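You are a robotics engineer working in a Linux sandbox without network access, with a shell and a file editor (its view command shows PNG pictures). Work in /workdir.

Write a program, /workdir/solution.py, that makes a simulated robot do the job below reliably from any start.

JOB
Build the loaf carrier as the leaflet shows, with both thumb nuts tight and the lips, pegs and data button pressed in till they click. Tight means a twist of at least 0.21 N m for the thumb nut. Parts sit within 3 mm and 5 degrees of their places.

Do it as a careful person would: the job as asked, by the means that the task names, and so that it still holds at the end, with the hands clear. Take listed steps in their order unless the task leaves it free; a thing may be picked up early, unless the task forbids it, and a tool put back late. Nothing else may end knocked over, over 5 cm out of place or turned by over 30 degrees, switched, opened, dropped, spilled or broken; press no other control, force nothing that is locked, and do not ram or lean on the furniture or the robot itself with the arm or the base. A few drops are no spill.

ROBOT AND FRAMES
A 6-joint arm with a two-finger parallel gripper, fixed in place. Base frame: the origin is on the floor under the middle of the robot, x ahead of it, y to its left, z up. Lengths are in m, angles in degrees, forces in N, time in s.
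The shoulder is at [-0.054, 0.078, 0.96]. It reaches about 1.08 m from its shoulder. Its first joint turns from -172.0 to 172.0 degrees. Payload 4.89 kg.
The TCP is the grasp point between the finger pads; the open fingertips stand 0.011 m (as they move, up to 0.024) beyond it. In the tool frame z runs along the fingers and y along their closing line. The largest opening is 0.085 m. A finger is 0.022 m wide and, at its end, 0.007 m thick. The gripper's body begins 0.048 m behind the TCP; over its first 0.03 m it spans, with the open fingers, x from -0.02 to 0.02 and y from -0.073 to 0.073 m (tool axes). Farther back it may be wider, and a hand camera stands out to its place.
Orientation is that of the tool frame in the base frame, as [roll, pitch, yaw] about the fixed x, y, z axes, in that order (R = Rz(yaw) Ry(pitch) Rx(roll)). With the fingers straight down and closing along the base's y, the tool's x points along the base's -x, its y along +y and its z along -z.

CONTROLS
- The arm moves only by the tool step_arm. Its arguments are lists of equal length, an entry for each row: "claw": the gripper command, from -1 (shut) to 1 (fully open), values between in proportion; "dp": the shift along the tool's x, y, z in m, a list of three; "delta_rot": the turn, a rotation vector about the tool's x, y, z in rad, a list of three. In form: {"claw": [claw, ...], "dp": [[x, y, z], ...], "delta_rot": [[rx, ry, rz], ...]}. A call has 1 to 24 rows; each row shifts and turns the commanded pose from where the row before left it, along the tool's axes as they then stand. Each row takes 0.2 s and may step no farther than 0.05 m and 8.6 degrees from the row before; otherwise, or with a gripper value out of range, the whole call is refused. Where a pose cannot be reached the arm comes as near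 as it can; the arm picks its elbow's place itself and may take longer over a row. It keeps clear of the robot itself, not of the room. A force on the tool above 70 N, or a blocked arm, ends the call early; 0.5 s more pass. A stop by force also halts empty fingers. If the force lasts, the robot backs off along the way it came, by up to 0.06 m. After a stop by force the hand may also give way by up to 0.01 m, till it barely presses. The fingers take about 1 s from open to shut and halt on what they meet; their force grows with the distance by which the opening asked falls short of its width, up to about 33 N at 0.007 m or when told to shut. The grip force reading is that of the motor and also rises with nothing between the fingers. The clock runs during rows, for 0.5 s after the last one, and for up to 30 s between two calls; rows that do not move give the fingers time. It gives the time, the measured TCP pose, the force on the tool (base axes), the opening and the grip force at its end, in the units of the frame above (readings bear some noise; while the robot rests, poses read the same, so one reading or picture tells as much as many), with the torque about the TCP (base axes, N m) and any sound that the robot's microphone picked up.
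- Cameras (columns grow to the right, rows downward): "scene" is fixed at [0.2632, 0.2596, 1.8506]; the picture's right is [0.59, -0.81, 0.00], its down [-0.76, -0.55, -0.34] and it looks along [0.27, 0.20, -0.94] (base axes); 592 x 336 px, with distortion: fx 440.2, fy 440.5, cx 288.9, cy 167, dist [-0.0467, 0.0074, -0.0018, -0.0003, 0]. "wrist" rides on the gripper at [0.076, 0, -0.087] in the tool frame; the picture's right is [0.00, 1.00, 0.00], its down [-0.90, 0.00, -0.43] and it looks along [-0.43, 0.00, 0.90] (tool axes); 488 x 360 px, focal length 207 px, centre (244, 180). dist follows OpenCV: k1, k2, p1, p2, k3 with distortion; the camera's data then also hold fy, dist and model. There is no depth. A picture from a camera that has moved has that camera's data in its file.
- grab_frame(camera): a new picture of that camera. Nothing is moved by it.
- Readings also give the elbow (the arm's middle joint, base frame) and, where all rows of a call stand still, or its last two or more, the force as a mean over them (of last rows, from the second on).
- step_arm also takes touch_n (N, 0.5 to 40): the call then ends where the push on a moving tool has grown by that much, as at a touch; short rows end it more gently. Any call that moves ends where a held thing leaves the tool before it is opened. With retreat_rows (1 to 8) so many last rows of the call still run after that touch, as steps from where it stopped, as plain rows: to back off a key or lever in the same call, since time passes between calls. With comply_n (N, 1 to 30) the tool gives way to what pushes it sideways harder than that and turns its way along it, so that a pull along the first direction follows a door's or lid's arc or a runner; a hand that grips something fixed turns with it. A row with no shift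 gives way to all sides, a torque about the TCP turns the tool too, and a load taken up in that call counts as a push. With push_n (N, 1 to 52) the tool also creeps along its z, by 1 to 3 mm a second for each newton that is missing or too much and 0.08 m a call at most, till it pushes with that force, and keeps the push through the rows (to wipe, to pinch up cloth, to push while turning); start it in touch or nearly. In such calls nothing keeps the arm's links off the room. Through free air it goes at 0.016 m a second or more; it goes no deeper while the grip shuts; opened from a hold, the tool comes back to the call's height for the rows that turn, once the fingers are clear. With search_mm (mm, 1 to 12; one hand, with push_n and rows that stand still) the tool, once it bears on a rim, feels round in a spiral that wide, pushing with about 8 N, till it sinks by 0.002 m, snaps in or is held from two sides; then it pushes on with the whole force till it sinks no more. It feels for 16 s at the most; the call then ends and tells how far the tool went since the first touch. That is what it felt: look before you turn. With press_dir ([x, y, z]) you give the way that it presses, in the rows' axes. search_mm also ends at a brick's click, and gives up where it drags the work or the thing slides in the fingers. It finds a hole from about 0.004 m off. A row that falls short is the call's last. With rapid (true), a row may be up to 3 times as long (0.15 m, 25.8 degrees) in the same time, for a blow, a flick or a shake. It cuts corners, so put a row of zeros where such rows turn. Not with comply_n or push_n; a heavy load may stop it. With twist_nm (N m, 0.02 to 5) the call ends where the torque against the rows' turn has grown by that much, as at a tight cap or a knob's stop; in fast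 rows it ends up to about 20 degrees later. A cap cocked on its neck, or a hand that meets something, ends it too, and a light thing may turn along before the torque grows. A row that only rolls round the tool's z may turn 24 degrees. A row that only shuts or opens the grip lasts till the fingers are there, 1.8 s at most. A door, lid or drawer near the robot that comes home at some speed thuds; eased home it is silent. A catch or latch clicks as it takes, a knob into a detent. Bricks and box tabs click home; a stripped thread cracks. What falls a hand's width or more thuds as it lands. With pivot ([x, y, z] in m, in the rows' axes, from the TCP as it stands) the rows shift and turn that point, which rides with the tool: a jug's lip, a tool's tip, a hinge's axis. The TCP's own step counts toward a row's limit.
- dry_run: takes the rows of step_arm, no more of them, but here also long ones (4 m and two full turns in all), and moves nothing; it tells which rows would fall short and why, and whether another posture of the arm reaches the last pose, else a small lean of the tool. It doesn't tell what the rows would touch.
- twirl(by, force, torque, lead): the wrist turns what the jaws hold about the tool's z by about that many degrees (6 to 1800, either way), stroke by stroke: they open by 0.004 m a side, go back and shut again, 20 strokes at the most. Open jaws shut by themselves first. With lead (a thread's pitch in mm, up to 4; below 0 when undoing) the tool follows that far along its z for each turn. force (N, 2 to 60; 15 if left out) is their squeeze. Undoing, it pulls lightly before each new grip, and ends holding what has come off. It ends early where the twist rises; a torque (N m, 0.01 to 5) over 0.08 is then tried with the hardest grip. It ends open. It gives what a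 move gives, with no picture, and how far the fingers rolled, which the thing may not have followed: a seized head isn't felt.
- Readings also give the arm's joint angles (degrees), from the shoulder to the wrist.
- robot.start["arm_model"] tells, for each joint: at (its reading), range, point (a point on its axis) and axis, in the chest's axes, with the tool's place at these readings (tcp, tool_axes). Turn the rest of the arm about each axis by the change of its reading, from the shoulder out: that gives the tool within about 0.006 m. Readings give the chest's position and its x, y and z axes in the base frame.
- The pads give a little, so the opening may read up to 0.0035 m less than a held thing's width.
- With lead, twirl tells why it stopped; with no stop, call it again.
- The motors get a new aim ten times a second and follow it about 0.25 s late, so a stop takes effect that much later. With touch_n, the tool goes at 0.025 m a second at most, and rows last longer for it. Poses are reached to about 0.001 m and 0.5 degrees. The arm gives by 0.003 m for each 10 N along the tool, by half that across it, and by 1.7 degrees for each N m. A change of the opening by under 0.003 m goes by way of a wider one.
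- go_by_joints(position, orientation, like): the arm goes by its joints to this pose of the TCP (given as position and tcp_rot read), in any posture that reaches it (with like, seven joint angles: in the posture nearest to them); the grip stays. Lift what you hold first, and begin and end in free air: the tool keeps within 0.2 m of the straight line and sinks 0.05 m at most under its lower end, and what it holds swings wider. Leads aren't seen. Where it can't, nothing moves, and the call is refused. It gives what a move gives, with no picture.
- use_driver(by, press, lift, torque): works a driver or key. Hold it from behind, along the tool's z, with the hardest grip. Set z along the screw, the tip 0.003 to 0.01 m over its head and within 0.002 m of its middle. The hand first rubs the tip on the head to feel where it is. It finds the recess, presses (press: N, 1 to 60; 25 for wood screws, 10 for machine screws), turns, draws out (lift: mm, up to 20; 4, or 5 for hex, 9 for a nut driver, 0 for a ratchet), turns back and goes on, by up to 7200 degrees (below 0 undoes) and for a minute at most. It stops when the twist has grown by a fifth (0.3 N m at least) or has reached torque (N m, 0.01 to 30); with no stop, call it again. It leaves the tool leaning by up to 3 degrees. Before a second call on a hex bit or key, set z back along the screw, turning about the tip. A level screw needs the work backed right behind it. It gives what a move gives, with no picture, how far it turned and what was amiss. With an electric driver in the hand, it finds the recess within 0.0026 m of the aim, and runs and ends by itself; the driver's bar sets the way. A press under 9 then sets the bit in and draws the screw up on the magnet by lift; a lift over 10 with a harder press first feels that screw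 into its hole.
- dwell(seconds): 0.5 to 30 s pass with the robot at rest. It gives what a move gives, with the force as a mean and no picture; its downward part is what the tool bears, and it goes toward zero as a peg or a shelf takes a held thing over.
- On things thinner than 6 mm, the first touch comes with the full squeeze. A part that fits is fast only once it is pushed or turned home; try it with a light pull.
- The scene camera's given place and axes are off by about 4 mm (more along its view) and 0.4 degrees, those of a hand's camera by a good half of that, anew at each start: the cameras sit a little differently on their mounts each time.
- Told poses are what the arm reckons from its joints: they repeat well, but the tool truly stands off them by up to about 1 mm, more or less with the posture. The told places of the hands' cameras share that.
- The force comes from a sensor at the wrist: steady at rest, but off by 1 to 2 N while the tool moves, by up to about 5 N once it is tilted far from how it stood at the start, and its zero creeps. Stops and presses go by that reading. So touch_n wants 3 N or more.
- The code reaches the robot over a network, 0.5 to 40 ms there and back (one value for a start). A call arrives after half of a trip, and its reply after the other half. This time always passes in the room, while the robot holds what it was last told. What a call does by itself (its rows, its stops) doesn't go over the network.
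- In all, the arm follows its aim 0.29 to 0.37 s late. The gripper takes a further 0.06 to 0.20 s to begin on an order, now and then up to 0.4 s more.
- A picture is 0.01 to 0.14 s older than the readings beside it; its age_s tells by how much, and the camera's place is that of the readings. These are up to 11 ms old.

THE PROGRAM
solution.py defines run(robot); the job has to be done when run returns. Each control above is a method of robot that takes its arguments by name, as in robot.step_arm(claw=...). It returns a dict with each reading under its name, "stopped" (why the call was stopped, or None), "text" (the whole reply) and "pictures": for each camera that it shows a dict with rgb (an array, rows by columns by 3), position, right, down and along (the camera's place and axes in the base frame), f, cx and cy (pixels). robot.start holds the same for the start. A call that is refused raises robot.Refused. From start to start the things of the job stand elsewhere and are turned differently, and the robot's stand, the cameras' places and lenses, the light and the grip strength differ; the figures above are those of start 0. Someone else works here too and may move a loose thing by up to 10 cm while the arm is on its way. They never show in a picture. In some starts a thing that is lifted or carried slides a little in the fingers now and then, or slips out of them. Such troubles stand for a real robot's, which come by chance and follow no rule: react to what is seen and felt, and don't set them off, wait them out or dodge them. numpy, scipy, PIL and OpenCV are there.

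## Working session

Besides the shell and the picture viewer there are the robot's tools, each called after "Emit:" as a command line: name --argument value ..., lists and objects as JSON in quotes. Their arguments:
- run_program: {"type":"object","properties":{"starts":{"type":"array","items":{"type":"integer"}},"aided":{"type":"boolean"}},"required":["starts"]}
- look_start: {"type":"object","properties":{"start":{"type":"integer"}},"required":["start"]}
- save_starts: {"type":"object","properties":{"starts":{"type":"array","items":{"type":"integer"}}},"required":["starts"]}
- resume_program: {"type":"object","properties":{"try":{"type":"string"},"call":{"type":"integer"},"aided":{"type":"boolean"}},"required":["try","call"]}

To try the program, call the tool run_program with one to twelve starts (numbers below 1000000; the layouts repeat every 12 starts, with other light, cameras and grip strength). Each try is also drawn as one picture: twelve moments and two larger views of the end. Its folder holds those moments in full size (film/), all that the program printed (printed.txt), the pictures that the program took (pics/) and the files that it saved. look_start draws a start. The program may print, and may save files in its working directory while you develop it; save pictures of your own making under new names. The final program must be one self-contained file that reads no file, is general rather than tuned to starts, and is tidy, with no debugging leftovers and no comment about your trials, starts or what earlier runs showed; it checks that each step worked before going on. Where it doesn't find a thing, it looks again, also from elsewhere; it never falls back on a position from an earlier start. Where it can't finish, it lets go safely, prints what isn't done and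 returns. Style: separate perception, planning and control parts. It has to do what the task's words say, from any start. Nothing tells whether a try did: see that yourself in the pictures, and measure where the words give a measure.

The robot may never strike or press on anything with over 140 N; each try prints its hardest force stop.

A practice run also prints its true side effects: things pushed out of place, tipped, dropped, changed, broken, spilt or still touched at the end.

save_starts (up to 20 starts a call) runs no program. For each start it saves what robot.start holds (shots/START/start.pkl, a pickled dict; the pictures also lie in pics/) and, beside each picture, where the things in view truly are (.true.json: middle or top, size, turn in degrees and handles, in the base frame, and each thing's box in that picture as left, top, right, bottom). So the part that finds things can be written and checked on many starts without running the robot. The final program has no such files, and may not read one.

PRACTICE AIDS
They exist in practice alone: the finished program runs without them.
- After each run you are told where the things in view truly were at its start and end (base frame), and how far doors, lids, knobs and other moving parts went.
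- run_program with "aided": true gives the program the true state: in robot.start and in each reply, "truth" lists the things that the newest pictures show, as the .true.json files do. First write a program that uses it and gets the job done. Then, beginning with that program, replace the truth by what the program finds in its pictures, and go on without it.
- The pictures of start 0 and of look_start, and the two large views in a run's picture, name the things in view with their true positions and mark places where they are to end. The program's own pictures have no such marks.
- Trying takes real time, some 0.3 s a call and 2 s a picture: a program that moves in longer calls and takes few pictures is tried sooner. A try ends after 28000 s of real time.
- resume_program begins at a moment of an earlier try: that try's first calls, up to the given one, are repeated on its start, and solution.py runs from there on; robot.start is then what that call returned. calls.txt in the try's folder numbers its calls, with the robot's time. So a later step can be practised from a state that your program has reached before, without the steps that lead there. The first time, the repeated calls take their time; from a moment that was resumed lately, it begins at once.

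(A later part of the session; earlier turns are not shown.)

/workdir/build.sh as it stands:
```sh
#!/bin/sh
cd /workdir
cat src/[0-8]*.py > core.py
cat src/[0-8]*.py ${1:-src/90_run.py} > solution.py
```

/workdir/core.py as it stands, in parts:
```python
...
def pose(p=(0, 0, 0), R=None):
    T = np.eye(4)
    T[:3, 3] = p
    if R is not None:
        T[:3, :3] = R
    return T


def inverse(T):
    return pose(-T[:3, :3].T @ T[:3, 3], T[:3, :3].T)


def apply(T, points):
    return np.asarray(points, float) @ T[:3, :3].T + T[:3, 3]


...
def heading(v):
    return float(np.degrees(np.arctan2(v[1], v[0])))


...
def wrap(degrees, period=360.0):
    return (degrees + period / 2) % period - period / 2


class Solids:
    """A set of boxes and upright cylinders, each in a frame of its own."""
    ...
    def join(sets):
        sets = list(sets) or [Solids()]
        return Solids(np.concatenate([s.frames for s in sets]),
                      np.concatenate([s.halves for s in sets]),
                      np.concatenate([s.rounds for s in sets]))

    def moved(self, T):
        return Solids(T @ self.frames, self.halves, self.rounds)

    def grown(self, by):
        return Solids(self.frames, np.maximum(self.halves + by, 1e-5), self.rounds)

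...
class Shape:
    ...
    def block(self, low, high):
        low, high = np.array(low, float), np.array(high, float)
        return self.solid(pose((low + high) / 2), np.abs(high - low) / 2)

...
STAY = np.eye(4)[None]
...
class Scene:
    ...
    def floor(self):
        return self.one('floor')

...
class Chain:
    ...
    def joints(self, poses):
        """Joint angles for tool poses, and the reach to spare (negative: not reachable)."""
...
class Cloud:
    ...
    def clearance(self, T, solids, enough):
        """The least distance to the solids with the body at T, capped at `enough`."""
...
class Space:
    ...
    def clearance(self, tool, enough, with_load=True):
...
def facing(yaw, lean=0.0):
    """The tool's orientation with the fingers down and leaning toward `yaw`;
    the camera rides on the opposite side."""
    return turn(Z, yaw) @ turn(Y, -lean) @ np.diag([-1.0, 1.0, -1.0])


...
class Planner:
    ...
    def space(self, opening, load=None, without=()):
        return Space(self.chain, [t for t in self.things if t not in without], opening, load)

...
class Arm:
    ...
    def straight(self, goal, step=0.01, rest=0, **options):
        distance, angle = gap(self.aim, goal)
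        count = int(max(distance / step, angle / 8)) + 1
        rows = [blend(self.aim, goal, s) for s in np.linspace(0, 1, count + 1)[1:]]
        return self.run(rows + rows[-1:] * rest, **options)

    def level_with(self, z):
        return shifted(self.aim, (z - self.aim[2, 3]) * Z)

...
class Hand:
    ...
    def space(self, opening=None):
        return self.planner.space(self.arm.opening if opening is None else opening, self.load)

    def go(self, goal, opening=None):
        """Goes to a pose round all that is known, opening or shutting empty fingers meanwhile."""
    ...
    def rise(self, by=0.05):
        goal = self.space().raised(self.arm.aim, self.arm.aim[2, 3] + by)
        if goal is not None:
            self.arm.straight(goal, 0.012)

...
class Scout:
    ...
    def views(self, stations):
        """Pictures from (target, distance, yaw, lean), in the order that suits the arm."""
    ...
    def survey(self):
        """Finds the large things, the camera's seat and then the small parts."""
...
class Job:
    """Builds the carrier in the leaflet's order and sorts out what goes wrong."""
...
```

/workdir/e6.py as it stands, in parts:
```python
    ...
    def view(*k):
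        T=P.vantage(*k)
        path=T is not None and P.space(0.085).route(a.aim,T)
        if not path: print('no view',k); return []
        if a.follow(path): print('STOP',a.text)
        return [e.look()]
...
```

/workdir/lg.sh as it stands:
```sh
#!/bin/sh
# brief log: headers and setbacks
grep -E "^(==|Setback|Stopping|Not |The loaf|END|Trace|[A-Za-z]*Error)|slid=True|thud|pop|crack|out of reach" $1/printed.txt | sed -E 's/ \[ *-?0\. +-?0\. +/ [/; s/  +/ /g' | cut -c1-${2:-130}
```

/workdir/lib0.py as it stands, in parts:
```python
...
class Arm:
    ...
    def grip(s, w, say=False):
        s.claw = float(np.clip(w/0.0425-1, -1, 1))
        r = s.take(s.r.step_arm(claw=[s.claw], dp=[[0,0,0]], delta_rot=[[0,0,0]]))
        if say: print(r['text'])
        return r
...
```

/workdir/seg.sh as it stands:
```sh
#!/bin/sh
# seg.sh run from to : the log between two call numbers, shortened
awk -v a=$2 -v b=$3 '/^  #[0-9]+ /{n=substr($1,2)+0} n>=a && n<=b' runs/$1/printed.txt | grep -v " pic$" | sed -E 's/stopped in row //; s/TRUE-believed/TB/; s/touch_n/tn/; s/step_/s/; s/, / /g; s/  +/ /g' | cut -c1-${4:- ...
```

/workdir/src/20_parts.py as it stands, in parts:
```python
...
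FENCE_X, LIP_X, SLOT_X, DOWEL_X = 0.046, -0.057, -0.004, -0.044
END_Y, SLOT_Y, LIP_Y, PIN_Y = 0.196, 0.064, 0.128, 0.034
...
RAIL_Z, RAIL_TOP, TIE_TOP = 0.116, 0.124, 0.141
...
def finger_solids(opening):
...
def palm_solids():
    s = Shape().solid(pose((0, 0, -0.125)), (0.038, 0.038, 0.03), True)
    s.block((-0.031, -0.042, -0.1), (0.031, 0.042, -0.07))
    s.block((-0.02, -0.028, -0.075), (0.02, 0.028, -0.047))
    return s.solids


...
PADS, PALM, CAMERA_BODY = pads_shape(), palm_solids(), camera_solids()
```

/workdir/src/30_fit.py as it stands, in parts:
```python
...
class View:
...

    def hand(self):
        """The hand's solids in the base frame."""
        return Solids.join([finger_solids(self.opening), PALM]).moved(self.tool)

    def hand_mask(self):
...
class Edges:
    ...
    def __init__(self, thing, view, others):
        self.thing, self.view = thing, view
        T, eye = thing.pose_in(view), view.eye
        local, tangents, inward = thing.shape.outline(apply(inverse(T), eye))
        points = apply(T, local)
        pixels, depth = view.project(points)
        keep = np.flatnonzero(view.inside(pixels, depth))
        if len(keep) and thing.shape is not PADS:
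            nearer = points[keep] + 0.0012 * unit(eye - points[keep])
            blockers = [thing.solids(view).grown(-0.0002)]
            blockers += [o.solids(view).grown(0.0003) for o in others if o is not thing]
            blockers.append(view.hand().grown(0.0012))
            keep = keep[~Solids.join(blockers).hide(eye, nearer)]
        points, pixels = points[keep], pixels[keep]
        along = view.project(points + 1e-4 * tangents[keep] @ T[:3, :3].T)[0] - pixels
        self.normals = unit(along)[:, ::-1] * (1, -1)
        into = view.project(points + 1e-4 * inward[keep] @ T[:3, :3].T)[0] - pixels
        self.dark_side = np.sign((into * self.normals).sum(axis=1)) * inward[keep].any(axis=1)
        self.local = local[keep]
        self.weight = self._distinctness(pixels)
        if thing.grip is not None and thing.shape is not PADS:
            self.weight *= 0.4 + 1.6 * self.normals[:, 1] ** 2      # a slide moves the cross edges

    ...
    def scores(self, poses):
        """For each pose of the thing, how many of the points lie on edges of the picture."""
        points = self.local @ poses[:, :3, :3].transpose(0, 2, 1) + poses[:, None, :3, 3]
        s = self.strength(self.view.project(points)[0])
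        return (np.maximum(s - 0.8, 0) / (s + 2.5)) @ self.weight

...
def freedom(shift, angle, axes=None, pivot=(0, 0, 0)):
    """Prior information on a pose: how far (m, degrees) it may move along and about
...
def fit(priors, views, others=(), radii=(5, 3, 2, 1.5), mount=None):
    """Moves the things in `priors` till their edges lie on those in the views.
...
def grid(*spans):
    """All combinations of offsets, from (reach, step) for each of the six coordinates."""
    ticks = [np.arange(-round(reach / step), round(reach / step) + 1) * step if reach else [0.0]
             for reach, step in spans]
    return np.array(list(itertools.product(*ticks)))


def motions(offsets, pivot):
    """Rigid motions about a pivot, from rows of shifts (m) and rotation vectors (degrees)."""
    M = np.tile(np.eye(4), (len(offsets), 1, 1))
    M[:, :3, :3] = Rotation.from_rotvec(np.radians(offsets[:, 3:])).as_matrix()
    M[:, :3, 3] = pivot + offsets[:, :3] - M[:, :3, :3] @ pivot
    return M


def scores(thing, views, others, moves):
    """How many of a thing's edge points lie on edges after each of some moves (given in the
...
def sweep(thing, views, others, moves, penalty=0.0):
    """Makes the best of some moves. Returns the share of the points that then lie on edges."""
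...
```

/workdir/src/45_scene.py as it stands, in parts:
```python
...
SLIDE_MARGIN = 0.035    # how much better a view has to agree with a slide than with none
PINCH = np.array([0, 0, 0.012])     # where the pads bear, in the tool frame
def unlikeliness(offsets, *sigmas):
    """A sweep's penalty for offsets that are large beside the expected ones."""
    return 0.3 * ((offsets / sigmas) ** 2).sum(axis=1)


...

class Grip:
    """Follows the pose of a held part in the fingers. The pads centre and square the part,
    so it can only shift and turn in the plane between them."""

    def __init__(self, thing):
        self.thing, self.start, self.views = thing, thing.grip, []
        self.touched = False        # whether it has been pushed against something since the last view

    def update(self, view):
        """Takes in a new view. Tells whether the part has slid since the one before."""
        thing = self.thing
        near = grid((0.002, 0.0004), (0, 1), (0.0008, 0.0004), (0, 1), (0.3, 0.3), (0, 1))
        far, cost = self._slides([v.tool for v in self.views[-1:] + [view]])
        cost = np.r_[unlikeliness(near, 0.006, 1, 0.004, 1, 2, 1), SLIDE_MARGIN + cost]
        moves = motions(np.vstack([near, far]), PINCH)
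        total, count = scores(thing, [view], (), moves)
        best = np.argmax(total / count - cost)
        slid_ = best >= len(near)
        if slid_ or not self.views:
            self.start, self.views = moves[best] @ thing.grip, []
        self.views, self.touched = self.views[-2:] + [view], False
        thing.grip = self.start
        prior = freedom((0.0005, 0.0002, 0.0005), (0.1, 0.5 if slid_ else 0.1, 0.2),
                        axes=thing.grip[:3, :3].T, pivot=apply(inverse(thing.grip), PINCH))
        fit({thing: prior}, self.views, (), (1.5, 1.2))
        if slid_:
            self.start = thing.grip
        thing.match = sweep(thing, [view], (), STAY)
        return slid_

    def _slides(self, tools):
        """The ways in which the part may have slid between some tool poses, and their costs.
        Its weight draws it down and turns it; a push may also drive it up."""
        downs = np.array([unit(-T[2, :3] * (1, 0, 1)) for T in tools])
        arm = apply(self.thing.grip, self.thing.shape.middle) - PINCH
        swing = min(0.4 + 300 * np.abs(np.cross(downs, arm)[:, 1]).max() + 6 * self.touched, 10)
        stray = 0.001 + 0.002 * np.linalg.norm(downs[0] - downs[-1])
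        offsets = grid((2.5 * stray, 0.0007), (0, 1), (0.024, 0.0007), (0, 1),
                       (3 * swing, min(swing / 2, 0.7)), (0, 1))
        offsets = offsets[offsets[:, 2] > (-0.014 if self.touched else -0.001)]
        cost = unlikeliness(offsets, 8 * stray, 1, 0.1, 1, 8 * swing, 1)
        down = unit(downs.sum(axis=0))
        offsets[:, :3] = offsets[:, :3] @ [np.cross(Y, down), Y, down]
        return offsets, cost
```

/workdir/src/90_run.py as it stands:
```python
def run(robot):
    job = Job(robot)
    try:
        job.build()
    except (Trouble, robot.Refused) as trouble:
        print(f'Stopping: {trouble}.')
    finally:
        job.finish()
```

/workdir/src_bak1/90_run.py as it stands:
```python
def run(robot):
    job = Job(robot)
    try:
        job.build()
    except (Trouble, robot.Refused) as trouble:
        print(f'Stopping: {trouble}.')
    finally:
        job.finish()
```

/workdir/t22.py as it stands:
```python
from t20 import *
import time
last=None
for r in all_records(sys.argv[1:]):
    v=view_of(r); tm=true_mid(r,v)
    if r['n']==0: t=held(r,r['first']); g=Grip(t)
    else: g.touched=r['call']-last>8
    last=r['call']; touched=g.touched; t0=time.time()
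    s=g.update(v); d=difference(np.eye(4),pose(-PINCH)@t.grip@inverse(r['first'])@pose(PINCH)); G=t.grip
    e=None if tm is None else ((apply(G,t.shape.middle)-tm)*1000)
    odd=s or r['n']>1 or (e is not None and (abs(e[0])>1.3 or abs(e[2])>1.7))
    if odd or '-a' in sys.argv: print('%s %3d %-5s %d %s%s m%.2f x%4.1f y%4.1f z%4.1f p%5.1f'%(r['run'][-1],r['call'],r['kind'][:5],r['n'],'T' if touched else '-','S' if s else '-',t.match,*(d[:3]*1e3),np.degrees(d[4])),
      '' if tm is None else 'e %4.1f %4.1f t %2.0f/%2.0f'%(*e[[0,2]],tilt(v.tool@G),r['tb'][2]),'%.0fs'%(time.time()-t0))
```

View /workdir/v/a.png

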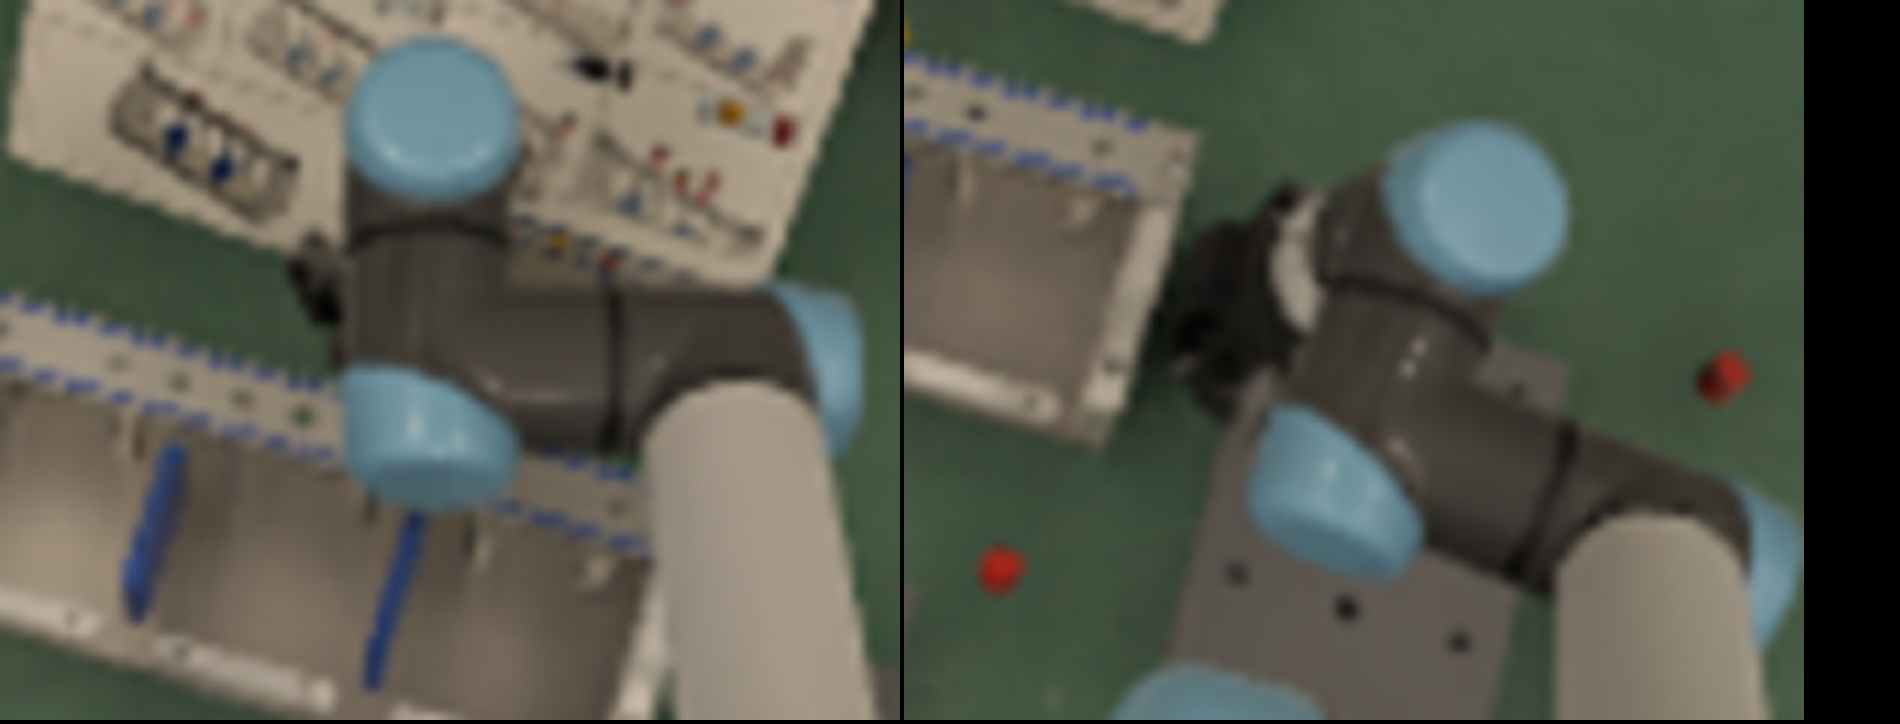

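```bash
cd /workdir && sed '/^def run/,$d' devrun.py | grep -v -e "def ih" -e "t.T = t.pose_in(v" -e "'in_hand'" > /tmp/head.py && cat > x2.py <<'E'
def run(robot):
    job=Job(robot); job.scout.survey(); arm,hand,floor=job.arm,job.hand,job.scene.floor
    tip=apply(floor.T,(FENCE_X,END_Y,TIE_TOP))
    sp=job.planner.space(0.085,without=[floor])
    def tool_for(x,y,depth,yaw):
        R=facing(yaw); return pose(tip-R@np.array((x,y,-depth)),R)
    pts=[(r*np.cos(np.radians(a)),r*np.sin(np.radians(a))) for a in (180,160,135,-160,-135) for r in (0.03,0.038,0.046,0.054,0.062,0.07)]
    pts+=[(r*np.cos(np.radians(a)),r*np.sin(np.radians(a))) for a in (110,-110,70,45) for r in (0.07,0.082,0.095)]
    pts+=[(x,y) for y in (0,0.025,0.04,-0.04,0.055) for x in (0.034,0.05,0.07,0.09,0.108)]
    first=True
    for x,y in pts:
        ok=[]
        for yaw in range(0,360,15):
            T=tool_for(x,y,0.11,yaw)
            if abs(np.degrees(job.planner.chain.joints(T)[0][0,5]))<160 and sp.clearance(T,0.03)>0.018: ok.append(yaw)
        if not ok: print('none',x,y); continue
        now=heading(-arm.aim[:3,0]); yaw=min(ok,key=lambda a:abs(wrap(a-now)))
        try:
            if first or abs(wrap(yaw-now))>5: hand.go(tool_for(x,y,-0.03,yaw),0.085); first=False
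            else: arm.straight(arm.level_with(tip[2]+0.03),0.03); arm.straight(tool_for(x,y,-0.03,yaw),0.02)
        except Trouble as t: print(t); continue
        arm.straight(tool_for(x,y,0.03,yaw),0.015)
        s=arm.straight(tool_for(x,y,0.11,yaw),0.005,touch_n=4)
        print('%4.0f %4.0f'%(x*1e3,y*1e3),'HIT' if s else '-  ',(apply(inverse(arm.tool),tip)*1e3).round().tolist())
        arm.straight(arm.level_with(tip[2]+0.03),0.03)
    hand.rise(0.1)
E
./build.sh x2.py
```

```text
(no output)
```

Emit:
run_program --starts '[9]'

```text
start 9: the program ran to its end; ended at 690 s after 359 calls; force stops 0; side effects: none; picture: runs/019_start9/film.png
truly, at the start (base frame, m): carrier floor middle [0.581, 0.12, 0.819], turned -90.0 degrees; end plate middle [0.61, 0.51, 0.802], turned -90.0 degrees; divider middle [0.44, 0.51, 0.787], turned -90.0 degrees; end plate middle [0.61, 0.43, 0.802], turned -90.0 degrees; divider middle [0.44, 0.43, 0.787], turned -90.0 degrees; fence rod middle [0.565, -0.162, 0.814], turned -90.0 degrees; fence rod middle [0.565, -0.22, 0.814], turned -90.0 degrees; fence rod middle [0.565, -0.278, 0.814], turned -90.0 degrees; fence rod middle [0.625, -0.162, 0.814], turned -90.0 degrees; fence rod middle [0.625, -0.22, 0.814], turned -90.0 degrees; fence rod middle [0.625, -0.278, 0.814], turned -90.0 degrees; top rail middle [0.405, 0.125, 0.756], turned -90.0 degrees; lip strip middle [0.655, 0.358, 0.748], turned -172.0 degrees; lip strip middle [0.462, 0.259, 0.748], turned -74.0 degrees; lip strip middle [0.356, 0.229, 0.748], turned 88.0 degrees; thumb nut middle [0.624, -0.121, 0.749], turned 179.0 degrees
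truly, at the end (base frame, m): carrier floor middle [0.581, 0.12, 0.819], turned -90.0 degrees; end plate middle [0.61, 0.51, 0.802], turned -90.0 degrees; divider middle [0.44, 0.51, 0.787], turned -90.0 degrees; end plate middle [0.61, 0.43, 0.802], turned -90.0 degrees; divider middle [0.44, 0.43, 0.787], turned -90.0 degrees; top rail middle [0.405, 0.125, 0.756], turned -90.0 degrees; lip strip middle [0.655, 0.358, 0.748], turned -172.0 degrees; lip strip middle [0.462, 0.259, 0.748], turned -74.0 degrees; lip strip middle [0.356, 0.229, 0.748], turned 88.0 degrees; thumb nut middle [0.624, -0.121, 0.749], turned 179.0 degrees; thumb nut middle [0.699, -0.115, 0.749], turned 169.0 degrees; data button middle [0.395, -0.126, 0.751], turned -40.0 degrees; leaflet middle [0.864, 0.154, 0.873], turned -86.0 degrees
 -30    0 HIT [-29.0, 0.0, -84.0]
 -38    0 HIT [-37.0, 1.0, -84.0]
 -46    0 HIT [-45.0, 1.0, -84.0]
 -54    0 HIT [-54.0, 1.0, -84.0]
 -62    0 -   [-61.0, 1.0, -110.0]
 -70    0 -   [-69.0, 1.0, -110.0]
 -28   10 HIT [-27.0, 11.0, -85.0]
 -36   13 HIT [-35.0, 13.0, -84.0]
 -43   16 HIT [-42.0, 16.0, -84.0]
 -51   18 HIT [-50.0, 18.0, -84.0]
 -58   21 -   [-57.0, 22.0, -110.0]
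 -66   24 -   [-65.0, 24.0, -110.0]
 -21   21 HIT [-21.0, 21.0, -58.0]
 -27   27 HIT [-27.0, 28.0, -105.0]
 -33   33 -   [-32.0, 33.0, -109.0]
 -38   38 -   [-37.0, 39.0, -109.0]
 -44   44 -   [-43.0, 44.0, -109.0]
 -49   49 -   [-49.0, 50.0, -109.0]
 -28  -10 HIT [-27.0, -10.0, -85.0]
 -36  -13 HIT [-35.0, -12.0, -84.0]
 -43  -16 HIT [-43.0, -14.0, -84.0]
 -51  -18 HIT [-50.0, -17.0, -84.0]
 -58  -21 -   [-58.0, -20.0, -111.0]
 -66  -24 -   [-65.0, -23.0, -110.0]
 -21  -21 HIT [-21.0, -20.0, -60.0]
 -27  -27 HIT [-27.0, -26.0, -104.0]
 -33  -33 -   [-32.0, -31.0, -110.0]
 -38  -38 -   [-38.0, -38.0, -110.0]
 -44  -44 -   [-44.0, -43.0, -111.0]
 -49  -49 -   [-49.0, -48.0, -110.0]
 -24   66 -   [-23.0, 67.0, -110.0]
 -28   77 -   [-27.0, 78.0, -110.0]
 -32   89 -   [-32.0, 90.0, -110.0]
 -24  -66 -   [-24.0, -65.0, -110.0]
 -28  -77 -   [-28.0, -76.0, -110.0]
 -32  -89 -   [-32.0, -88.0, -110.0]
  24   66 -   [24.0, 67.0, -110.0]
  28   77 -   [28.0, 77.0, -110.0]
  32   89 -   [33.0, 90.0, -110.0]
  49   49 -   [50.0, 50.0, -110.0]
  58   58 -   [58.0, 59.0, -109.0]
  67   67 -   [68.0, 68.0, -109.0]
  34    0 HIT [35.0, 1.0, -104.0]
  50    0 -   [50.0, 1.0, -109.0]
  70    0 HIT [71.0, 0.0, -90.0]
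  90    0 HIT [91.0, 0.0, -86.0]
 108    0 -   [109.0, -0.0, -110.0]
  34   25 -   [34.0, 25.0, -109.0]
  50   25 -   [50.0, 26.0, -110.0]
  70   25 -   [70.0, 25.0, -110.0]
  90   25 -   [91.0, 25.0, -110.0]
 108   25 -   [109.0, 25.0, -109.0]
  34   40 -   [34.0, 40.0, -109.0]
  50   40 -   [50.0, 40.0, -110.0]
  70   40 -   [70.0, 40.0, -110.0]
  90   40 -   [91.0, 40.0, -110.0]
 108   40 -   [108.0, 40.0, -110.0]
  34  -40 -   [35.0, -40.0, -110.0]
  50  -40 -   [50.0, -40.0, -110.0]
  70  -40 -   [71.0, -40.0, -110.0]
  90  -40 -   [90.0, -40.0, -110.0]
 108  -40 -   [108.0, -40.0, -110.0]
  34   55 -   [34.0, 55.0, -109.0]
  50   55 -   [50.0, 55.0, -109.0]
  70   55 -   [70.0, 55.0, -110.0]
  90   55 -   [90.0, 55.0, -110.0]
 108   55 -   [108.0, 55.0, -110.0]
```

```bash
cd /workdir && python3 - <<'E'
import re
p='src/20_parts.py'; s=open(p).read()
s=s.replace("""    s.block((-0.02, -0.028, -0.075), (0.02, 0.028, -0.047))
""","""    s.block((-0.02, -0.028, -0.075), (0.02, 0.028, -0.047))
    s.block((-0.057, -0.022, -0.13), (-0.025, 0.022, -0.084))
""")
open(p,'w').write(s)
E
./seg.sh 017_start7 277 293 170; grep -n "CARRY rail" runs/017_start6/printed.txt
```

```text
 was rail(hand) [-0.3 0. 18.6] [-179.8 0. 90. ] m0.94
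 hand slid=False rail(hand) [ 0.3 0.3 18.9] [-179.8 -0. 90.1] m0.91 TB [ 1.2 0.4 -0.4] yaw -90.0 tilt 0
 #278 t496 s16 [694.6 375. 935.3] [180.0 0.1 -90.0] F[0.4 -0.7 -3.1] T[0.09 0.08 0.0] w40.0 
 was rail(hand) [ 0.3 0.3 18.9] [-179.8 -0. 90.1] m0.91
 hand slid=False rail(hand) [ 0.3 0.3 19. ] [-179.8 -0.1 90.1] m0.76 TB [1.2 0.5 0.4] yaw -90.0 tilt 0
 floor 0.85 floor [648.5 374.6 756.4] [-0. 0. -0.1] m0.00 TB [1.5 0.4 0.1] yaw -90.0 tilt 0
 #280 t498 s3 [694. 374.3 923.2] [180.0 1.8 -90.0] F[0.6 -0.4 -3.1] T[0.05 0.12 0.0] w40.0 
 #281 t499 s2 [695.2 373.7 923.2] [180.0 1.8 -90.0] F[0.7 -0.6 -2.9] T[0.07 0.12 -0.02] w40.0 
 lined [-0.4 0.5 0.6] 0.26
 #282 t500 s1 [695.5 373.9 920.7] [180.0 1.8 -90.0] F[0.5 -0.9 -3.1] T[0.14 0.09 -0.01] w40.0 
 #283 t501 s1 [695.5 373.7 918.3] [180.0 1.8 -90.0] F[0.2 -1.1 -2.8] T[0.14 0.06 -0.01] w40.0 
 #284 t502 s1 [695.4 373.8 916.1] [180.0 1.8 -90.0] F[0.2 -0.8 -3.2] T[0.1 0.06 0.0] w40.0 
 #285 t503 s1 [694.9 373.7 914.6] [180.0 1.8 -90.0] F[0.4 -0.4 -3.2] T[0.05 0.07 -0.01] w40.0 
 #286 t504 s1 [695.2 373.9 913. ] [179.6 1.1 -90.0] F[0.5 -1.0 -3.2] T[0.12 0.09 0.01] w40.0 
 #287 t504 s1 [695. 374.5 911.9] [179.8 0.7 -90.0] F[0.6 -0.4 -3.2] T[0.06 0.12 0.0] w40.0 
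 #288 t505 s1 [695.1 374.2 910.7] [179.8 0.7 -90.0] F[0.4 -0.6 -3.1] T[0.07 0.1 0.0] w40.0 
 #289 t506 s1 [694.9 374.3 909.7] [179.9 0.2 -90.0] F[0.3 -0.7 -3.1] T[0.08 0.07 0.01] w40.0 
 #290 t510 s13 tn=8 [695. 374.3 891.5] [179.9 0.2 -90.0] F[0.4 -0.9 -2.7] T[0.22 0.06 -0.01] w40.0 13: touch 
 left 0.2
 #291 t511 s1 [694.9 374.4 891.5] [179.9 0.2 -90.0] F[0.4 -0.8 0.0] T[0.1 0.09 0.0] w48.9 
 #292 t513 s6 [695.2 374.7 936.3] [179.9 0.2 -90.0] F[0.8 -0.3 -0.2] T[0.03 0.15 -0.04] w48.9 
 floor 0.84 floor [648.4 375. 756.4] [-0. 0. -0.] m0.00 TB [1.6 0. 0.1] yaw -90.0 tilt 0
 height 0.0 rail [694.4 374.9 872.4] [-0. 0. -0.] m0.91 TB [0.6 0.1 0.6] yaw -90.0 tilt 0
== t513 #293 CARRY nut [714.8 60.1 739.4] [ 0. 0. -0.] m0.72 -> floor cost 0.8 lean 0 open 48
538:== t571 #321 CARRY rail [554.5 424.7 752. ] [ 0.   0.  -0.1] m0.93 -> floor cost 0.2 lean 0 open 56
```

```bash
cd /workdir && ./lg.sh runs/017_start6 120 | head -50; grep -A6 "RESULT search" runs/018_start9/printed.txt | head -0; grep -B3 "RESULT search" runs/018_start9/printed.txt | cut -c1-420 | head -14
```

```text
== t97 #43 CARRY lip [616.7 549.7 739.9] [8.9] m0.87 -> floor cost 1.2 lean 0 open 24
== t120 #58 CARRY lip [851.4 441.1 739.4] [5.4] m0.86 -> floor cost 0.8 lean 7 open 30
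== t142 #73 CARRY lip [835.8 647.4 739.5] [86.3] m0.76 -> bench cost 11.0 lean 45 open 46
== t172 #88 CARRY lip [ 814.9 -111. 740. ] [89.9] m0.83 -> floor cost 0.2 lean 0 open 30
== t196 #103 PULL [-80. -16. -0.]
== t214 #111 LOCATE_FLOOR
== t223 #117 PULL [-22. -8. -0.]
== t239 #125 LOCATE_FLOOR
== t248 #131 CARRY divider [589.4 729.7 755.9] [-0.1] m0.79 -> floor cost 0.4 lean 7 open 26
== t280 #148 CARRY divider [589.2 809.4 756. ] [0.7] m0.78 -> floor cost 0.9 lean 35 open 26
== t307 #163 CARRY end plate [759.3 729.4 743.9] [0.2] m0.00 -> floor cost 1.5 lean 55 open 32
== t352 #191 CARRY end plate [759.4 809.2 744. ] [0.1] m0.00 -> plate rack cost 11.7 lean 45 open 48
== t376 #206 CARRY end plate [609.7 769.6 755.9] [0.4] m0.74 -> floor cost 0.5 lean 25 open 32
== t410 #224 CARRY rod [714.3 22. 756. ] [-0.2] m0.69 -> floor cost 0.0 lean 0 open 28
== t435 #239 CARRY rod [714.3 79.9 756. ] [-0.2] m0.72 -> floor cost 0.0 lean 0 open 28
== t460 #254 CARRY rod [714.5 137.8 756. ] [-0.2] m0.71 -> floor cost 0.0 lean 0 open 28
== t484 #269 CARRY rod [774.3 21.8 756. ] [-0.2] m0.71 -> floor cost 0.0 lean 0 open 28
== t510 #284 CARRY rod [774.3 79.7 756. ] [-0.2] m0.68 -> floor cost 0.1 lean 0 open 28
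== t536 #300 CARRY rod [774.5 137.6 756. ] [-0.2] m0.73 -> floor cost 0.1 lean 0 open 28
== t561 #315 INSPECT_CARRIER
== t561 #315 LOCATE_FLOOR
== t571 #321 CARRY rail [554.5 424.7 752. ] [-0.1] m0.93 -> floor cost 0.2 lean 0 open 56
== t606 #344 CARRY nut [522.2 143.9 739.4] [5.6] m0.77 -> floor cost 1.1 lean 0 open 48
== t631 #357 TIGHTEN nut [798. 212.2 880.3] [12.2] m0.74
== t812 #371 CARRY nut [552.3 -9.4 743.4] [ 0. 35.4 -85.3] m0.78 -> bench cost 0.6 lean 7 open 48
== t836 #385 CARRY nut [ 534.3 -110. 740. ] [-30.] m0.78 -> floor cost 2.0 lean 0 open 48
 #399 t860 step_11 push_n=5 [715.8 595.1 917.8] [-179.8, 0.4, 38.0] F[0.0, -0.5, 4.1] T[0.01, 0.01, 0.02] w32.0 out of r
== t862 #400 TIGHTEN nut [715.1 595.1 880.3] [12.] m0.74
== t1056 #415 CARRY button [660.4 -54.7 747.3] [-0.] m0.89 -> floor cost 0.0 lean 0 open 40
== t1085 #432 CARRY peg [852.2 106. 746.8] [-0.1] m0.70 -> floor cost 0.0 lean 0 open 36
== t1112 #448 CARRY peg [894.2 5.3 747. ] [0.] m0.75 -> floor cost 0.0 lean 0 open 36
== t1140 #464 INSPECT_CARRIER
== t1140 #464 LOCATE_FLOOR
The loaf carrier is built.
END t1156 calls 471
PROBE -1 0 [-1.3  0.3] left 124.5
  #49 t509 step_2 push_n=3 search_mm=3 [591.1 315.2 940.3] [180.0, -1.5, -179.6] F[1.7, 0.3, -1.9] T[-0.07, -0.25, -0.02] w16.0  
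t: 508.6 position: [0.5911, 0.3152, 0.9403] tcp_rot: [180.0, -1.5, -179.6] force: [1.7, 0.3, -1.9] mean force: [0.58, 0.54, -1.76] torque: [-0.07, -0.25, -0.02] width: 0.016 grip_force: 37.6 joint angles: [18.0, 21.5, 0.0, 94.4, 114.4, 89.6, 17.6] elbow: [0.2059, 0.0549, 1.3562] joints allow a turn 
RESULT search -1 0 left 79.9 t 9.9
--
PROBE 0 1 [-0.5  0.5] left 124.4
  #56 t530 step_2 push_n=3 search_mm=3 [589.9 314.6 939.5] [179.7, -1.1, -179.6] F[0.2, 0.2, -2.6] T[-0.04, 0.02, 0.02] w16.0  
t: 529.8 position: [0.5899, 0.3146, 0.9395] tcp_rot: [179.7, -1.1, -179.6] force: [0.2, 0.2, -2.6] mean force: [0.08, 0.34, -2.08] torque: [-0.04, 0.02, 0.02] width: 0.016 grip_force: 37.9 joint angles: [17.9, 21.1, 0.0, 95.1, 115.3, 89.4, 17.5] elbow: [0.204, 0.054, 1.3561] joints allow a turn abou
RESULT search 0 1 left 79.1 t 10.3
--
PROBE 0 2 [-1.1  1.5] left 124.4
  #60 t547 step_2 push_n=3 search_mm=3 [588.8 315.9 939.8] [179.8, -0.2, 179.3] F[1.2, 0.6, -2.6] T[0.0, -0.07, 0.05] w16.0  
t: 547.0 position: [0.5888, 0.3159, 0.9398] tcp_rot: [179.8, -0.2, 179.3] force: [1.2, 0.6, -2.6] mean force: [-0.16, -0.07, -1.88] torque: [0.0, -0.07, 0.05] width: 0.016 grip_force: 37.4 joint angles: [18.2, 20.8, 0.0, 95.8, 116.4, 89.8, 18.9] elbow: [0.2011, 0.054, 1.3569] joints allow a turn abo
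RESULT search 0 2 left 79.4 t 10.9
```

```bash
cd /workdir && ./lg.sh runs/017_start9 140 | sed -n 14,60p; ./lg.sh runs/017_start0 140 | sed -n 14,44p; ls runs/017_start9/pics | grep png | wc -l; ls runs/017_start0/pics | grep png | wc -l
```

```text
== t414 #244 CARRY end plate [609.6 430.2 743.9] [0.] m0.00 -> floor cost 0.1 lean 0 open 32
Setback: the end plate jams on its tie rod.
== t442 #262 REVIEW [580. 316. 756.]
== t442 #262 LOCATE_FLOOR
== t489 #284 CARRY end plate [609.7 509.8 743.9] [-0.2] m0.00 -> floor cost 0.1 lean 0 open 32
Setback: the end plate jams on its tie rod.
== t529 #311 REVIEW [581. -76. 756.]
== t529 #311 LOCATE_FLOOR
Setback: the end plate jams on its tie rod.
== t579 #334 REVIEW [581. -76. 756.]
== t579 #334 LOCATE_FLOOR
Setback: the end plate does not go in.
== t690 #402 REVIEW [611. 430. 744.]
== t717 #416 CARRY end plate [ 805.2 -220.6 740. ] [-0.1] m0.84 -> floor cost 0.1 lean 0 open 32
Setback: the end plate jams on its tie rod.
== t744 #434 REVIEW [581. -76. 756.]
== t744 #434 LOCATE_FLOOR
== t798 #456 CARRY rod [ 565.1 -161.5 755.9] [-0.1] m0.48 -> floor cost 0.0 lean 0 open 28
== t822 #471 CARRY rod [ 565. -219.5 756. ] [-0.1] m0.58 -> floor cost 0.0 lean 0 open 28
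== t847 #486 CARRY rod [ 564.8 -277.2 756. ] [-0.1] m0.61 -> floor cost 0.0 lean 0 open 28
Setback: the rod does not go in.
== t934 #549 REVIEW [627. 88. 757.]
== t934 #549 LOCATE_FLOOR
Setback: the rod does not go in.
== t1034 #617 REVIEW [627. 88. 757.]
== t1034 #617 LOCATE_FLOOR
 hand slid=True rod(hand) [ 20.9 0.5 104.4] [-180. -15.3 180. ] m0.64 TRUE-believed [-2.7 2.7 -0. ] yaw -82.0 tilt 21
Setback: the rod does not go in.
== t1135 #688 REVIEW [ 565. -277. 756.]
Setback: the rod has been put down unsteadily.
== t1161 #698 REVIEW [ 796. -264. 811.]
== t1172 #704 CARRY rod [ 625.1 -161.8 755.9] [-0.1] m0.55 -> floor cost 0.0 lean 0 open 28
== t1198 #719 CARRY rod [ 625.3 -219.4 756. ] [-0.1] m0.53 -> floor cost 0.0 lean 0 open 28
== t1222 #734 CARRY rod [ 625.1 -277.4 756. ] [-0.1] m0.58 -> floor cost 0.1 lean 0 open 28
== t1284 #782 CARRY rod [ 919.1 -299.4 745.5] [-17.2 -90. 0. ] m0.55 -> floor cost 8.0 lean 55 open 28
 hand slid=True rod(hand) [-62. -0.3 109.6] [ 179.8 41.3 -180. ] m0.61 TRUE-believed [-7.3 1.2 18.9] yaw -107.0 tilt 90
 hand slid=True rod(hand) [-39.2 -0.2 117.7] [ 179.8 29. -179.9] m0.58 TRUE-believed [24. 6.6 4.1] yaw -130.0 tilt 167
 hand slid=True rod(hand) [-61. 0.1 105.8] [ 179.9 42.6 -179.8] m0.64 TRUE-believed [11.4 6.3 10.3] yaw -113.0 tilt 155
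 hand slid=True rod(hand) [-42.8 0.1 116. ] [ 179.9 33.1 -179.8] m0.74 TRUE-believed [22.1 12.7 3.4] yaw -115.0 tilt 168
 #802 t1316 step_1 [654.2 -33.4 871.2] [179.9, -32.6, -164.7] F[2.2, 1.5, 0.6] T[-0.13, 0.24, 0.11] w19.8 heard=thud
== t1318 #804 INSPECT_CARRIER
== t1318 #804 LOCATE_FLOOR
== t1356 #823 SEARCH
== t1441 #863 CARRY rod [641.1 296.4 761.9] [-179.7 -90. -90.1] m0.33 -> bench cost 12.4 lean 90 open 28
Setback: the rod is not between the fingers.
== t1462 #870 REVIEW [655. 250. 783.]
== t1462 #870 LOCATE_FLOOR
== t315 #182 CARRY end plate [661.2 730.1 744. ] [-0.1] m0.00 -> floor cost 0.5 lean 25 open 32
== t348 #199 CARRY end plate [661. 809.5 744. ] [0.8] m0.00 -> floor cost 3.5 lean 55 open 32
 hand slid=True end plate(hand) [65.5 0.2 82.5] [-179.6 -51.6 179.8] m0.47 TRUE-believed [-19.1 0.4 0.1] yaw -90.0 tilt 1
Setback: the end plate does not go in.
== t426 #255 REVIEW [636. 620. 756.]
== t426 #255 LOCATE_FLOOR
Setback: the end plate does not go in.
== t526 #325 REVIEW [639. 620. 756.]
== t526 #325 LOCATE_FLOOR
 hand slid=True end plate(hand) [57.9 0.4 94.9] [-179.6 -41.9 -179.6] m0.39 TRUE-believed [-17.9 -0.3 -0.5] yaw -90.0 tilt 4
== t570 #347 CARRY end plate [827.6 -64.3 740. ] [0.6] m0.78 -> floor cost 0.2 lean 7 open 32
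Setback: the end plate jams on its tie rod.
== t602 #366 REVIEW [638. 621. 756.]
== t602 #366 LOCATE_FLOOR
Setback: the end plate jams on its tie rod.
== t649 #389 REVIEW [638. 621. 756.]
== t649 #389 LOCATE_FLOOR
== t693 #410 CARRY end plate [836.6 -64.5 740. ] [0.1] m0.89 -> floor cost 0.2 lean 7 open 32
Setback: the end plate jams on its tie rod.
== t727 #433 REVIEW [638. 621. 756.]
== t727 #433 LOCATE_FLOOR
Setback: the end plate jams on its tie rod.
== t771 #456 REVIEW [638. 621. 757.]
== t771 #456 LOCATE_FLOOR
== t813 #476 CARRY end plate [836.7 -63.6 740. ] [-0.1] m0.89 -> floor cost 0.2 lean 7 open 32
Setback: the end plate jams on its tie rod.
== t858 #507 REVIEW [638. 621. 757.]
== t858 #507 LOCATE_FLOOR
Setback: the end plate jams on its tie rod.
== t914 #539 REVIEW [638. 621. 757.]
== t914 #539 LOCATE_FLOOR
284
248
```

```bash
cd /workdir && cat t20.py | head -30 && python3 - <<'E'
p='src/30_fit.py'; s=open(p).read()
s=s.replace('''    def hand(self):
        """The hand's solids in the base frame."""
        return Solids.join([finger_solids(self.opening), PALM]).moved(self.tool)
''','''    def hand(self, with_palm=True):
        """The hand's solids in the base frame."""
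        return Solids.join([finger_solids(self.opening)] + [PALM] * with_palm).moved(self.tool)
''')
s=s.replace("blockers.append(view.hand().grown(0.0012))","blockers.append(view.hand(with_palm=thing.grip is None).grown(0.0012))")
open(p,'w').write(s)
p='src/45_scene.py'; s=open(p).read()
a=s.index("\n\nclass Grip:"); 
s=s[:a].rstrip('\n')+'''


class Grip:
    """Follows the pose of a held part in the fingers. The pads centre and square the part,
    so it can only shift and turn in the plane between them."""

    def __init__(self, thing):
        self.thing, self.start, self.views = thing, thing.grip, []
        self.touched = False        # whether it has been pushed against something since the last view

    def update(self, view):
        """Takes in a new view. Tells whether the part has slid since the one before."""
        thing = self.thing
        near = grid((0.002, 0.0004), (0, 1), (0.0008, 0.0004), (0, 1), (0.3, 0.3), (0, 1))
        stay, merit = self._best(view, near, unlikeliness(near, 0.006, 1, 0.004, 1, 2, 1))
        slide, rival = self._best(view, *self._slides([v.tool for v in self.views[-1:] + [view]]))
        has_slid = rival > merit + SLIDE_MARGIN
        if has_slid or not self.views:
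            self.start, self.views = (slide if has_slid else stay) @ thing.grip, []
        self.views, self.touched = self.views[-2:] + [view], False
        thing.grip = self.start
        prior = freedom((0.0005, 0.0002, 0.0005), (0.1, 0.5 if has_slid else 0.1, 0.2),
                        axes=thing.grip[:3, :3].T, pivot=apply(inverse(thing.grip), PINCH))
        fit({thing: prior}, self.views, (), (1.5, 1.2))
        if has_slid:
            self.start = thing.grip
        thing.match = sweep(thing, [view], (), STAY)
        return has_slid

    def _best(self, view, offsets, costs):
        """The best move in the fingers near one of some offsets, and its merit."""
        def merits():
            total, count = scores(self.thing, [view], (), motions(offsets, PINCH))
            return total / count - costs

        best = np.argsort(-merits())[:60]
        fine = grid((0.00025, 0.00025), (0, 1), (0.00025, 0.00025), (0, 1), (0.2, 0.2), (0, 1))
        offsets = (offsets[best, None] + fine).reshape(-1, 6)
        costs = (costs[best, None] + unlikeliness(fine, 0.006, 1, 0.006, 1, 5, 1)).ravel()
        merit = merits()
        return motions(offsets[[merit.argmax()]], PINCH)[0], merit.max()
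'''+s[s.index("\n    def _slides"):]
open(p,'w').write(s)
E
./build.sh && python3 t22.py 017_start6 017_start7 -a | cut -c1-90 | awk '{k=$3; m[k]=m[k]" "substr($6 ~ /^m/ ? $6 : $7,2)} END{for(k in m)print k,m[k]}'; python3 t22.py 017_start6 017_start7 017_start9 017_start0 | cut -c1-90 | head -70
```

```text
from ds import *
import pickle, sys
def all_records(runs):
    out=[]
    for run in runs:
        m=Mount(); m.error=pickle.load(open(f'/tmp/mount_{run}.pkl','rb'))
        for r in records(run): r['mount']=m; out.append(r)
    return out
def scores(t,v,offsets,gain):
    e=Edges(t,v,()); e.weight=e.weight*(1+gain*e.normals[:,1]**2)
    poses=v.tool@motions(offsets,PINCH)@t.grip
    return np.concatenate([e.scores(p) for p in np.array_split(poses,len(poses)*len(e)//200000+1)])/e.weight.sum(), e.weight.sum()
if __name__=='__main__':
  gain=float(sys.argv[1])
  for r in all_records(sys.argv[2:]):
    v=view_of(r); t=held(r,r['first']); tm=true_mid(r,v); mid=t.shape.middle
    if r['run'][-1]=='9' and r['call']>780: continue
    O=grid((0.002,0.0004),(0,1),(0.0012,0.0004),(0,1),(0.5,0.25),(0,1)); s0,n=scores(t,v,O,gain); o0=O[s0.argmax()]
    O=grid((0.006,0.001),(0,1),(0.02,0.0007),(0,1),(20,1),(0,1)); O=O[O[:,2]>-0.008]; s1,_=scores(t,v,O,gain); o1=O[s1.argmax()]
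    O=o1+grid((0.001,0.00033),(0,1),(0.001,0.00033),(0,1),(1,0.33),(0,1)); s1,_=scores(t,v,O,gain); o1=O[s1.argmax()]
    def err(o):
        G=motions(o[None],PINCH)[0]@t.grip
        return '%4.1f %4.1f %5.1f'%(o[0]*1e3,o[2]*1e3,o[4])+('' if tm is None else ' e%4.1f %4.1f t%2.0f'%(*((apply(G,mid)-tm)*1000)[[0,2]],tilt(v.tool@G)))
    print('%s %3d %-5s %d n%3.0f | %.2f %s | %.2f %s | %s'%(r['run'][-1],r['call'],r['kind'][:5],r['n'],n,s0.max(),err(o0),s1.max(),err(o1),r['tb'] and int(r['tb'][2])))
6  80 lip   0 -- m0.66 x-1.1 y 0.1 z 0.5 p  0.2 e  1.9 -1.4 t  0/ 0 0s
6  83 lip   1 -- m0.66 x-1.1 y 0.1 z 0.6 p  0.2 e  2.0 -2.5 t  0/ 0 0s
6 170 end p 0 -S m0.83 x-1.6 y-0.1 z 2.6 p -0.1 e  0.6 -0.5 t  0/ 0 0s
6 198 end p 0 -- m0.48 x-1.2 y-0.0 z 1.2 p -0.5 e -1.1 -3.2 t  0/ 4 0s
6 200 end p 1 -S m0.84 x-1.7 y-0.1 z 5.2 p 12.6 e -0.9  0.5 t 14/15 0s
6 351 nut   0 -- m0.77 x-0.9 y 0.0 z 0.2 p  0.0 e 55.0 -14.7 t  0/36 0s
6 353 nut   1 -- m0.77 x-1.1 y 0.0 z 0.5 p  0.0 e -290.5 -171.1 t  0/36 0s
6 378 nut   0 -- m0.65 x-0.2 y 0.1 z 0.5 p  0.0 e -1.8  1.6 t 35/36 0s
6 380 nut   1 -- m0.69 x-0.4 y 0.1 z 0.7 p  0.0 e -1.3  2.2 t  1/ 3 0s
6 395 nut   1 -- m0.77 x-1.6 y 0.0 z 1.1 p  0.0 e -1.1  1.7 t  0/ 0 0s
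7 365 nut   0 -- m0.76 x-0.5 y 0.1 z 0.4 p  0.2 e 452.0  5.8 t  0/ 0 0s
7 381 nut   1 -- m0.76 x-1.1 y 0.0 z 0.9 p  0.2 e -0.4 -38.5 t  0/ 0 0s
9  91 lip   1 -- m0.55 x 0.3 y-0.0 z 0.5 p  0.0 e  1.1 -2.2 t  1/ 3 0s
9 146 divid 1 -S m0.77 x-0.6 y 0.0 z 5.0 p -0.1 e -0.4  0.3 t  1/ 1 0s
9 148 divid 2 -- m0.80 x-0.6 y 0.0 z 5.0 p -0.1 e -0.9  0.1 t  4/ 4 0s
9 216 divid 3 TS m0.76 x-1.1 y-0.0 z10.7 p -0.3 e -0.5  1.1 t  4/ 4 0s
9 218 divid 4 -- m0.78 x-1.2 y-0.0 z10.7 p -0.3 e -0.9  1.2 t  2/ 2 0s
9 276 end p 2 T- m0.76 x 0.3 y 0.1 z 0.6 p -0.2 e -0.3  0.7 t  0/ 0 1s
9 325 end p 2 TS m0.86 x 0.8 y-0.0 z 5.7 p -0.5 e -0.2 -0.1 t  0/ 0 1s
9 348 end p 3 T- m0.85 x 0.8 y-0.0 z 5.7 p -0.5 e -0.3  0.2 t  2/ 1 1s
9 411 end p 4 T- m0.60 x 0.8 y-0.0 z 5.7 p -0.5 e -1.1  1.2 t  2/ 5 1s
9 448 end p 2 T- m0.82 x 0.2 y 0.0 z 0.7 p -0.2 e  0.2  0.6 t  0/ 0 1s
9 493 rod   0 -- m0.53 x 0.6 y 0.0 z-0.2 p -0.2 e  1.4 -1.0 t  0/ 0 0s
9 563 rod   2 TS m0.52 x-1.5 y 0.0 z-12.9 p 12.4 e  1.3 -13.2 t 14/12 0s
9 632 rod   3 TS m0.56 x-4.4 y 0.1 z 1.7 p 21.8 e -0.3  0.3 t 22/21 1s
9 634 rod   4 -- m0.51 x-4.5 y 0.1 z 1.8 p 21.8 e -0.3  0.9 t  7/ 6 0s
9 741 rod   0 -S m0.55 x-0.8 y-0.0 z19.6 p  0.1 e -0.3  1.5 t  0/ 0 0s
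9 789 rod   0 -- m0.47 x-0.4 y 0.1 z 0.3 p  0.5 e -2.8  2.9 t 89/90 0s
9 792 rod   1 -S m0.60 x 3.9 y 0.0 z 3.9 p 24.9 e 18.1 14.7 t 11/167 1s
9 794 rod   2 -S m0.58 x 1.8 y 0.0 z 2.8 p 11.0 e  6.3  8.9 t 15/155 0s
9 796 rod   3 -S m0.53 x 4.3 y 0.0 z 3.3 p 25.1 e 19.2 13.9 t 12/168 0s
9 798 rod   4 -S m0.60 x-1.5 y 0.1 z11.5 p 10.4 e  2.0 17.6 t 12/159 0s
0  90 lip   2 -- m0.80 x 1.1 y 0.1 z 0.3 p  0.0 e  0.5  0.7 t  0/ 0 0s
0 271 end p 2 TS m0.69 x 1.3 y-0.1 z 1.2 p -5.2 e -0.7  2.5 t  1/ 1 1s
0 340 end p 3 TS m0.78 x 2.1 y-0.0 z 2.4 p -8.3 e -0.6  1.1 t  5/ 4 1s
0 342 end p 4 -- m0.76 x 2.2 y 0.0 z 2.4 p -8.2 e -0.6  1.6 t  5/ 6 0s
0 380 end p 2 T- m0.70 x 1.3 y-0.1 z 0.8 p -0.3 e -0.1  1.5 t  1/ 1 1s
0 405 end p 3 T- m0.84 x 1.1 y-0.1 z 0.7 p -0.3 e -0.5  0.9 t  1/ 1 1s
0 447 end p 2 TS m0.79 x 1.2 y-0.0 z 3.2 p -2.1 e -0.9  1.5 t  2/ 2 1s
0 471 end p 3 T- m0.81 x 1.1 y 0.0 z 3.1 p -2.2 e -0.2  1.0 t  1/ 1 1s
0 522 end p 2 TS m0.78 x 2.1 y 0.0 z 5.6 p -2.9 e -0.1  1.2 t  2/ 2 1s
0 554 end p 3 T- m0.86 x 2.1 y 0.0 z 5.6 p -2.9 e -0.8  1.5 t  0/ 1 1s
0 569 end p 1 -S m0.80 x 2.0 y-0.1 z 5.8 p -1.8 e -1.1  1.3 t  2/ 1 0s
0 627 end p 2 TS m0.75 x 3.7 y 0.0 z15.5 p -6.0 e -0.5  1.4 t  3/ 3 1s
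0 629 end p 3 -- m0.80 x 3.7 y 0.0 z15.5 p -6.0 e -0.6  0.7 t  4/ 4 0s
0 631 end p 4 -- m0.85 x 3.7 y 0.0 z15.4 p -6.0 e -0.9  1.2 t  0/ 0 0s
0 775 rod   2 TS m0.62 x 0.4 y-0.0 z 3.1 p  3.6 e -0.1  0.5 t 17/17 1s
0 874 rod   1 -S m0.52 x-0.6 y-0.1 z 3.6 p  0.1 e -1.5  1.3 t 16/16 0sTraceback (most recent call last):
  File "/workdir/t22.py", line 4, in <module>
    for r in all_records(sys.argv[1:]):
             ~~~~~~~~~~~^^^^^^^^^^^^^^
  File "/workdir/t20.py", line 6, in all_records
    m=Mount(); m.error=pickle.load(open(f'/tmp/mount_{run}.pkl','rb'))
                                   ~~~~^^^^^^^^^^^^^^^^^^^^^^^^^^^^^^
FileNotFoundError: [Errno 2] No such file or directory: '/tmp/mount_-a.pkl'
```

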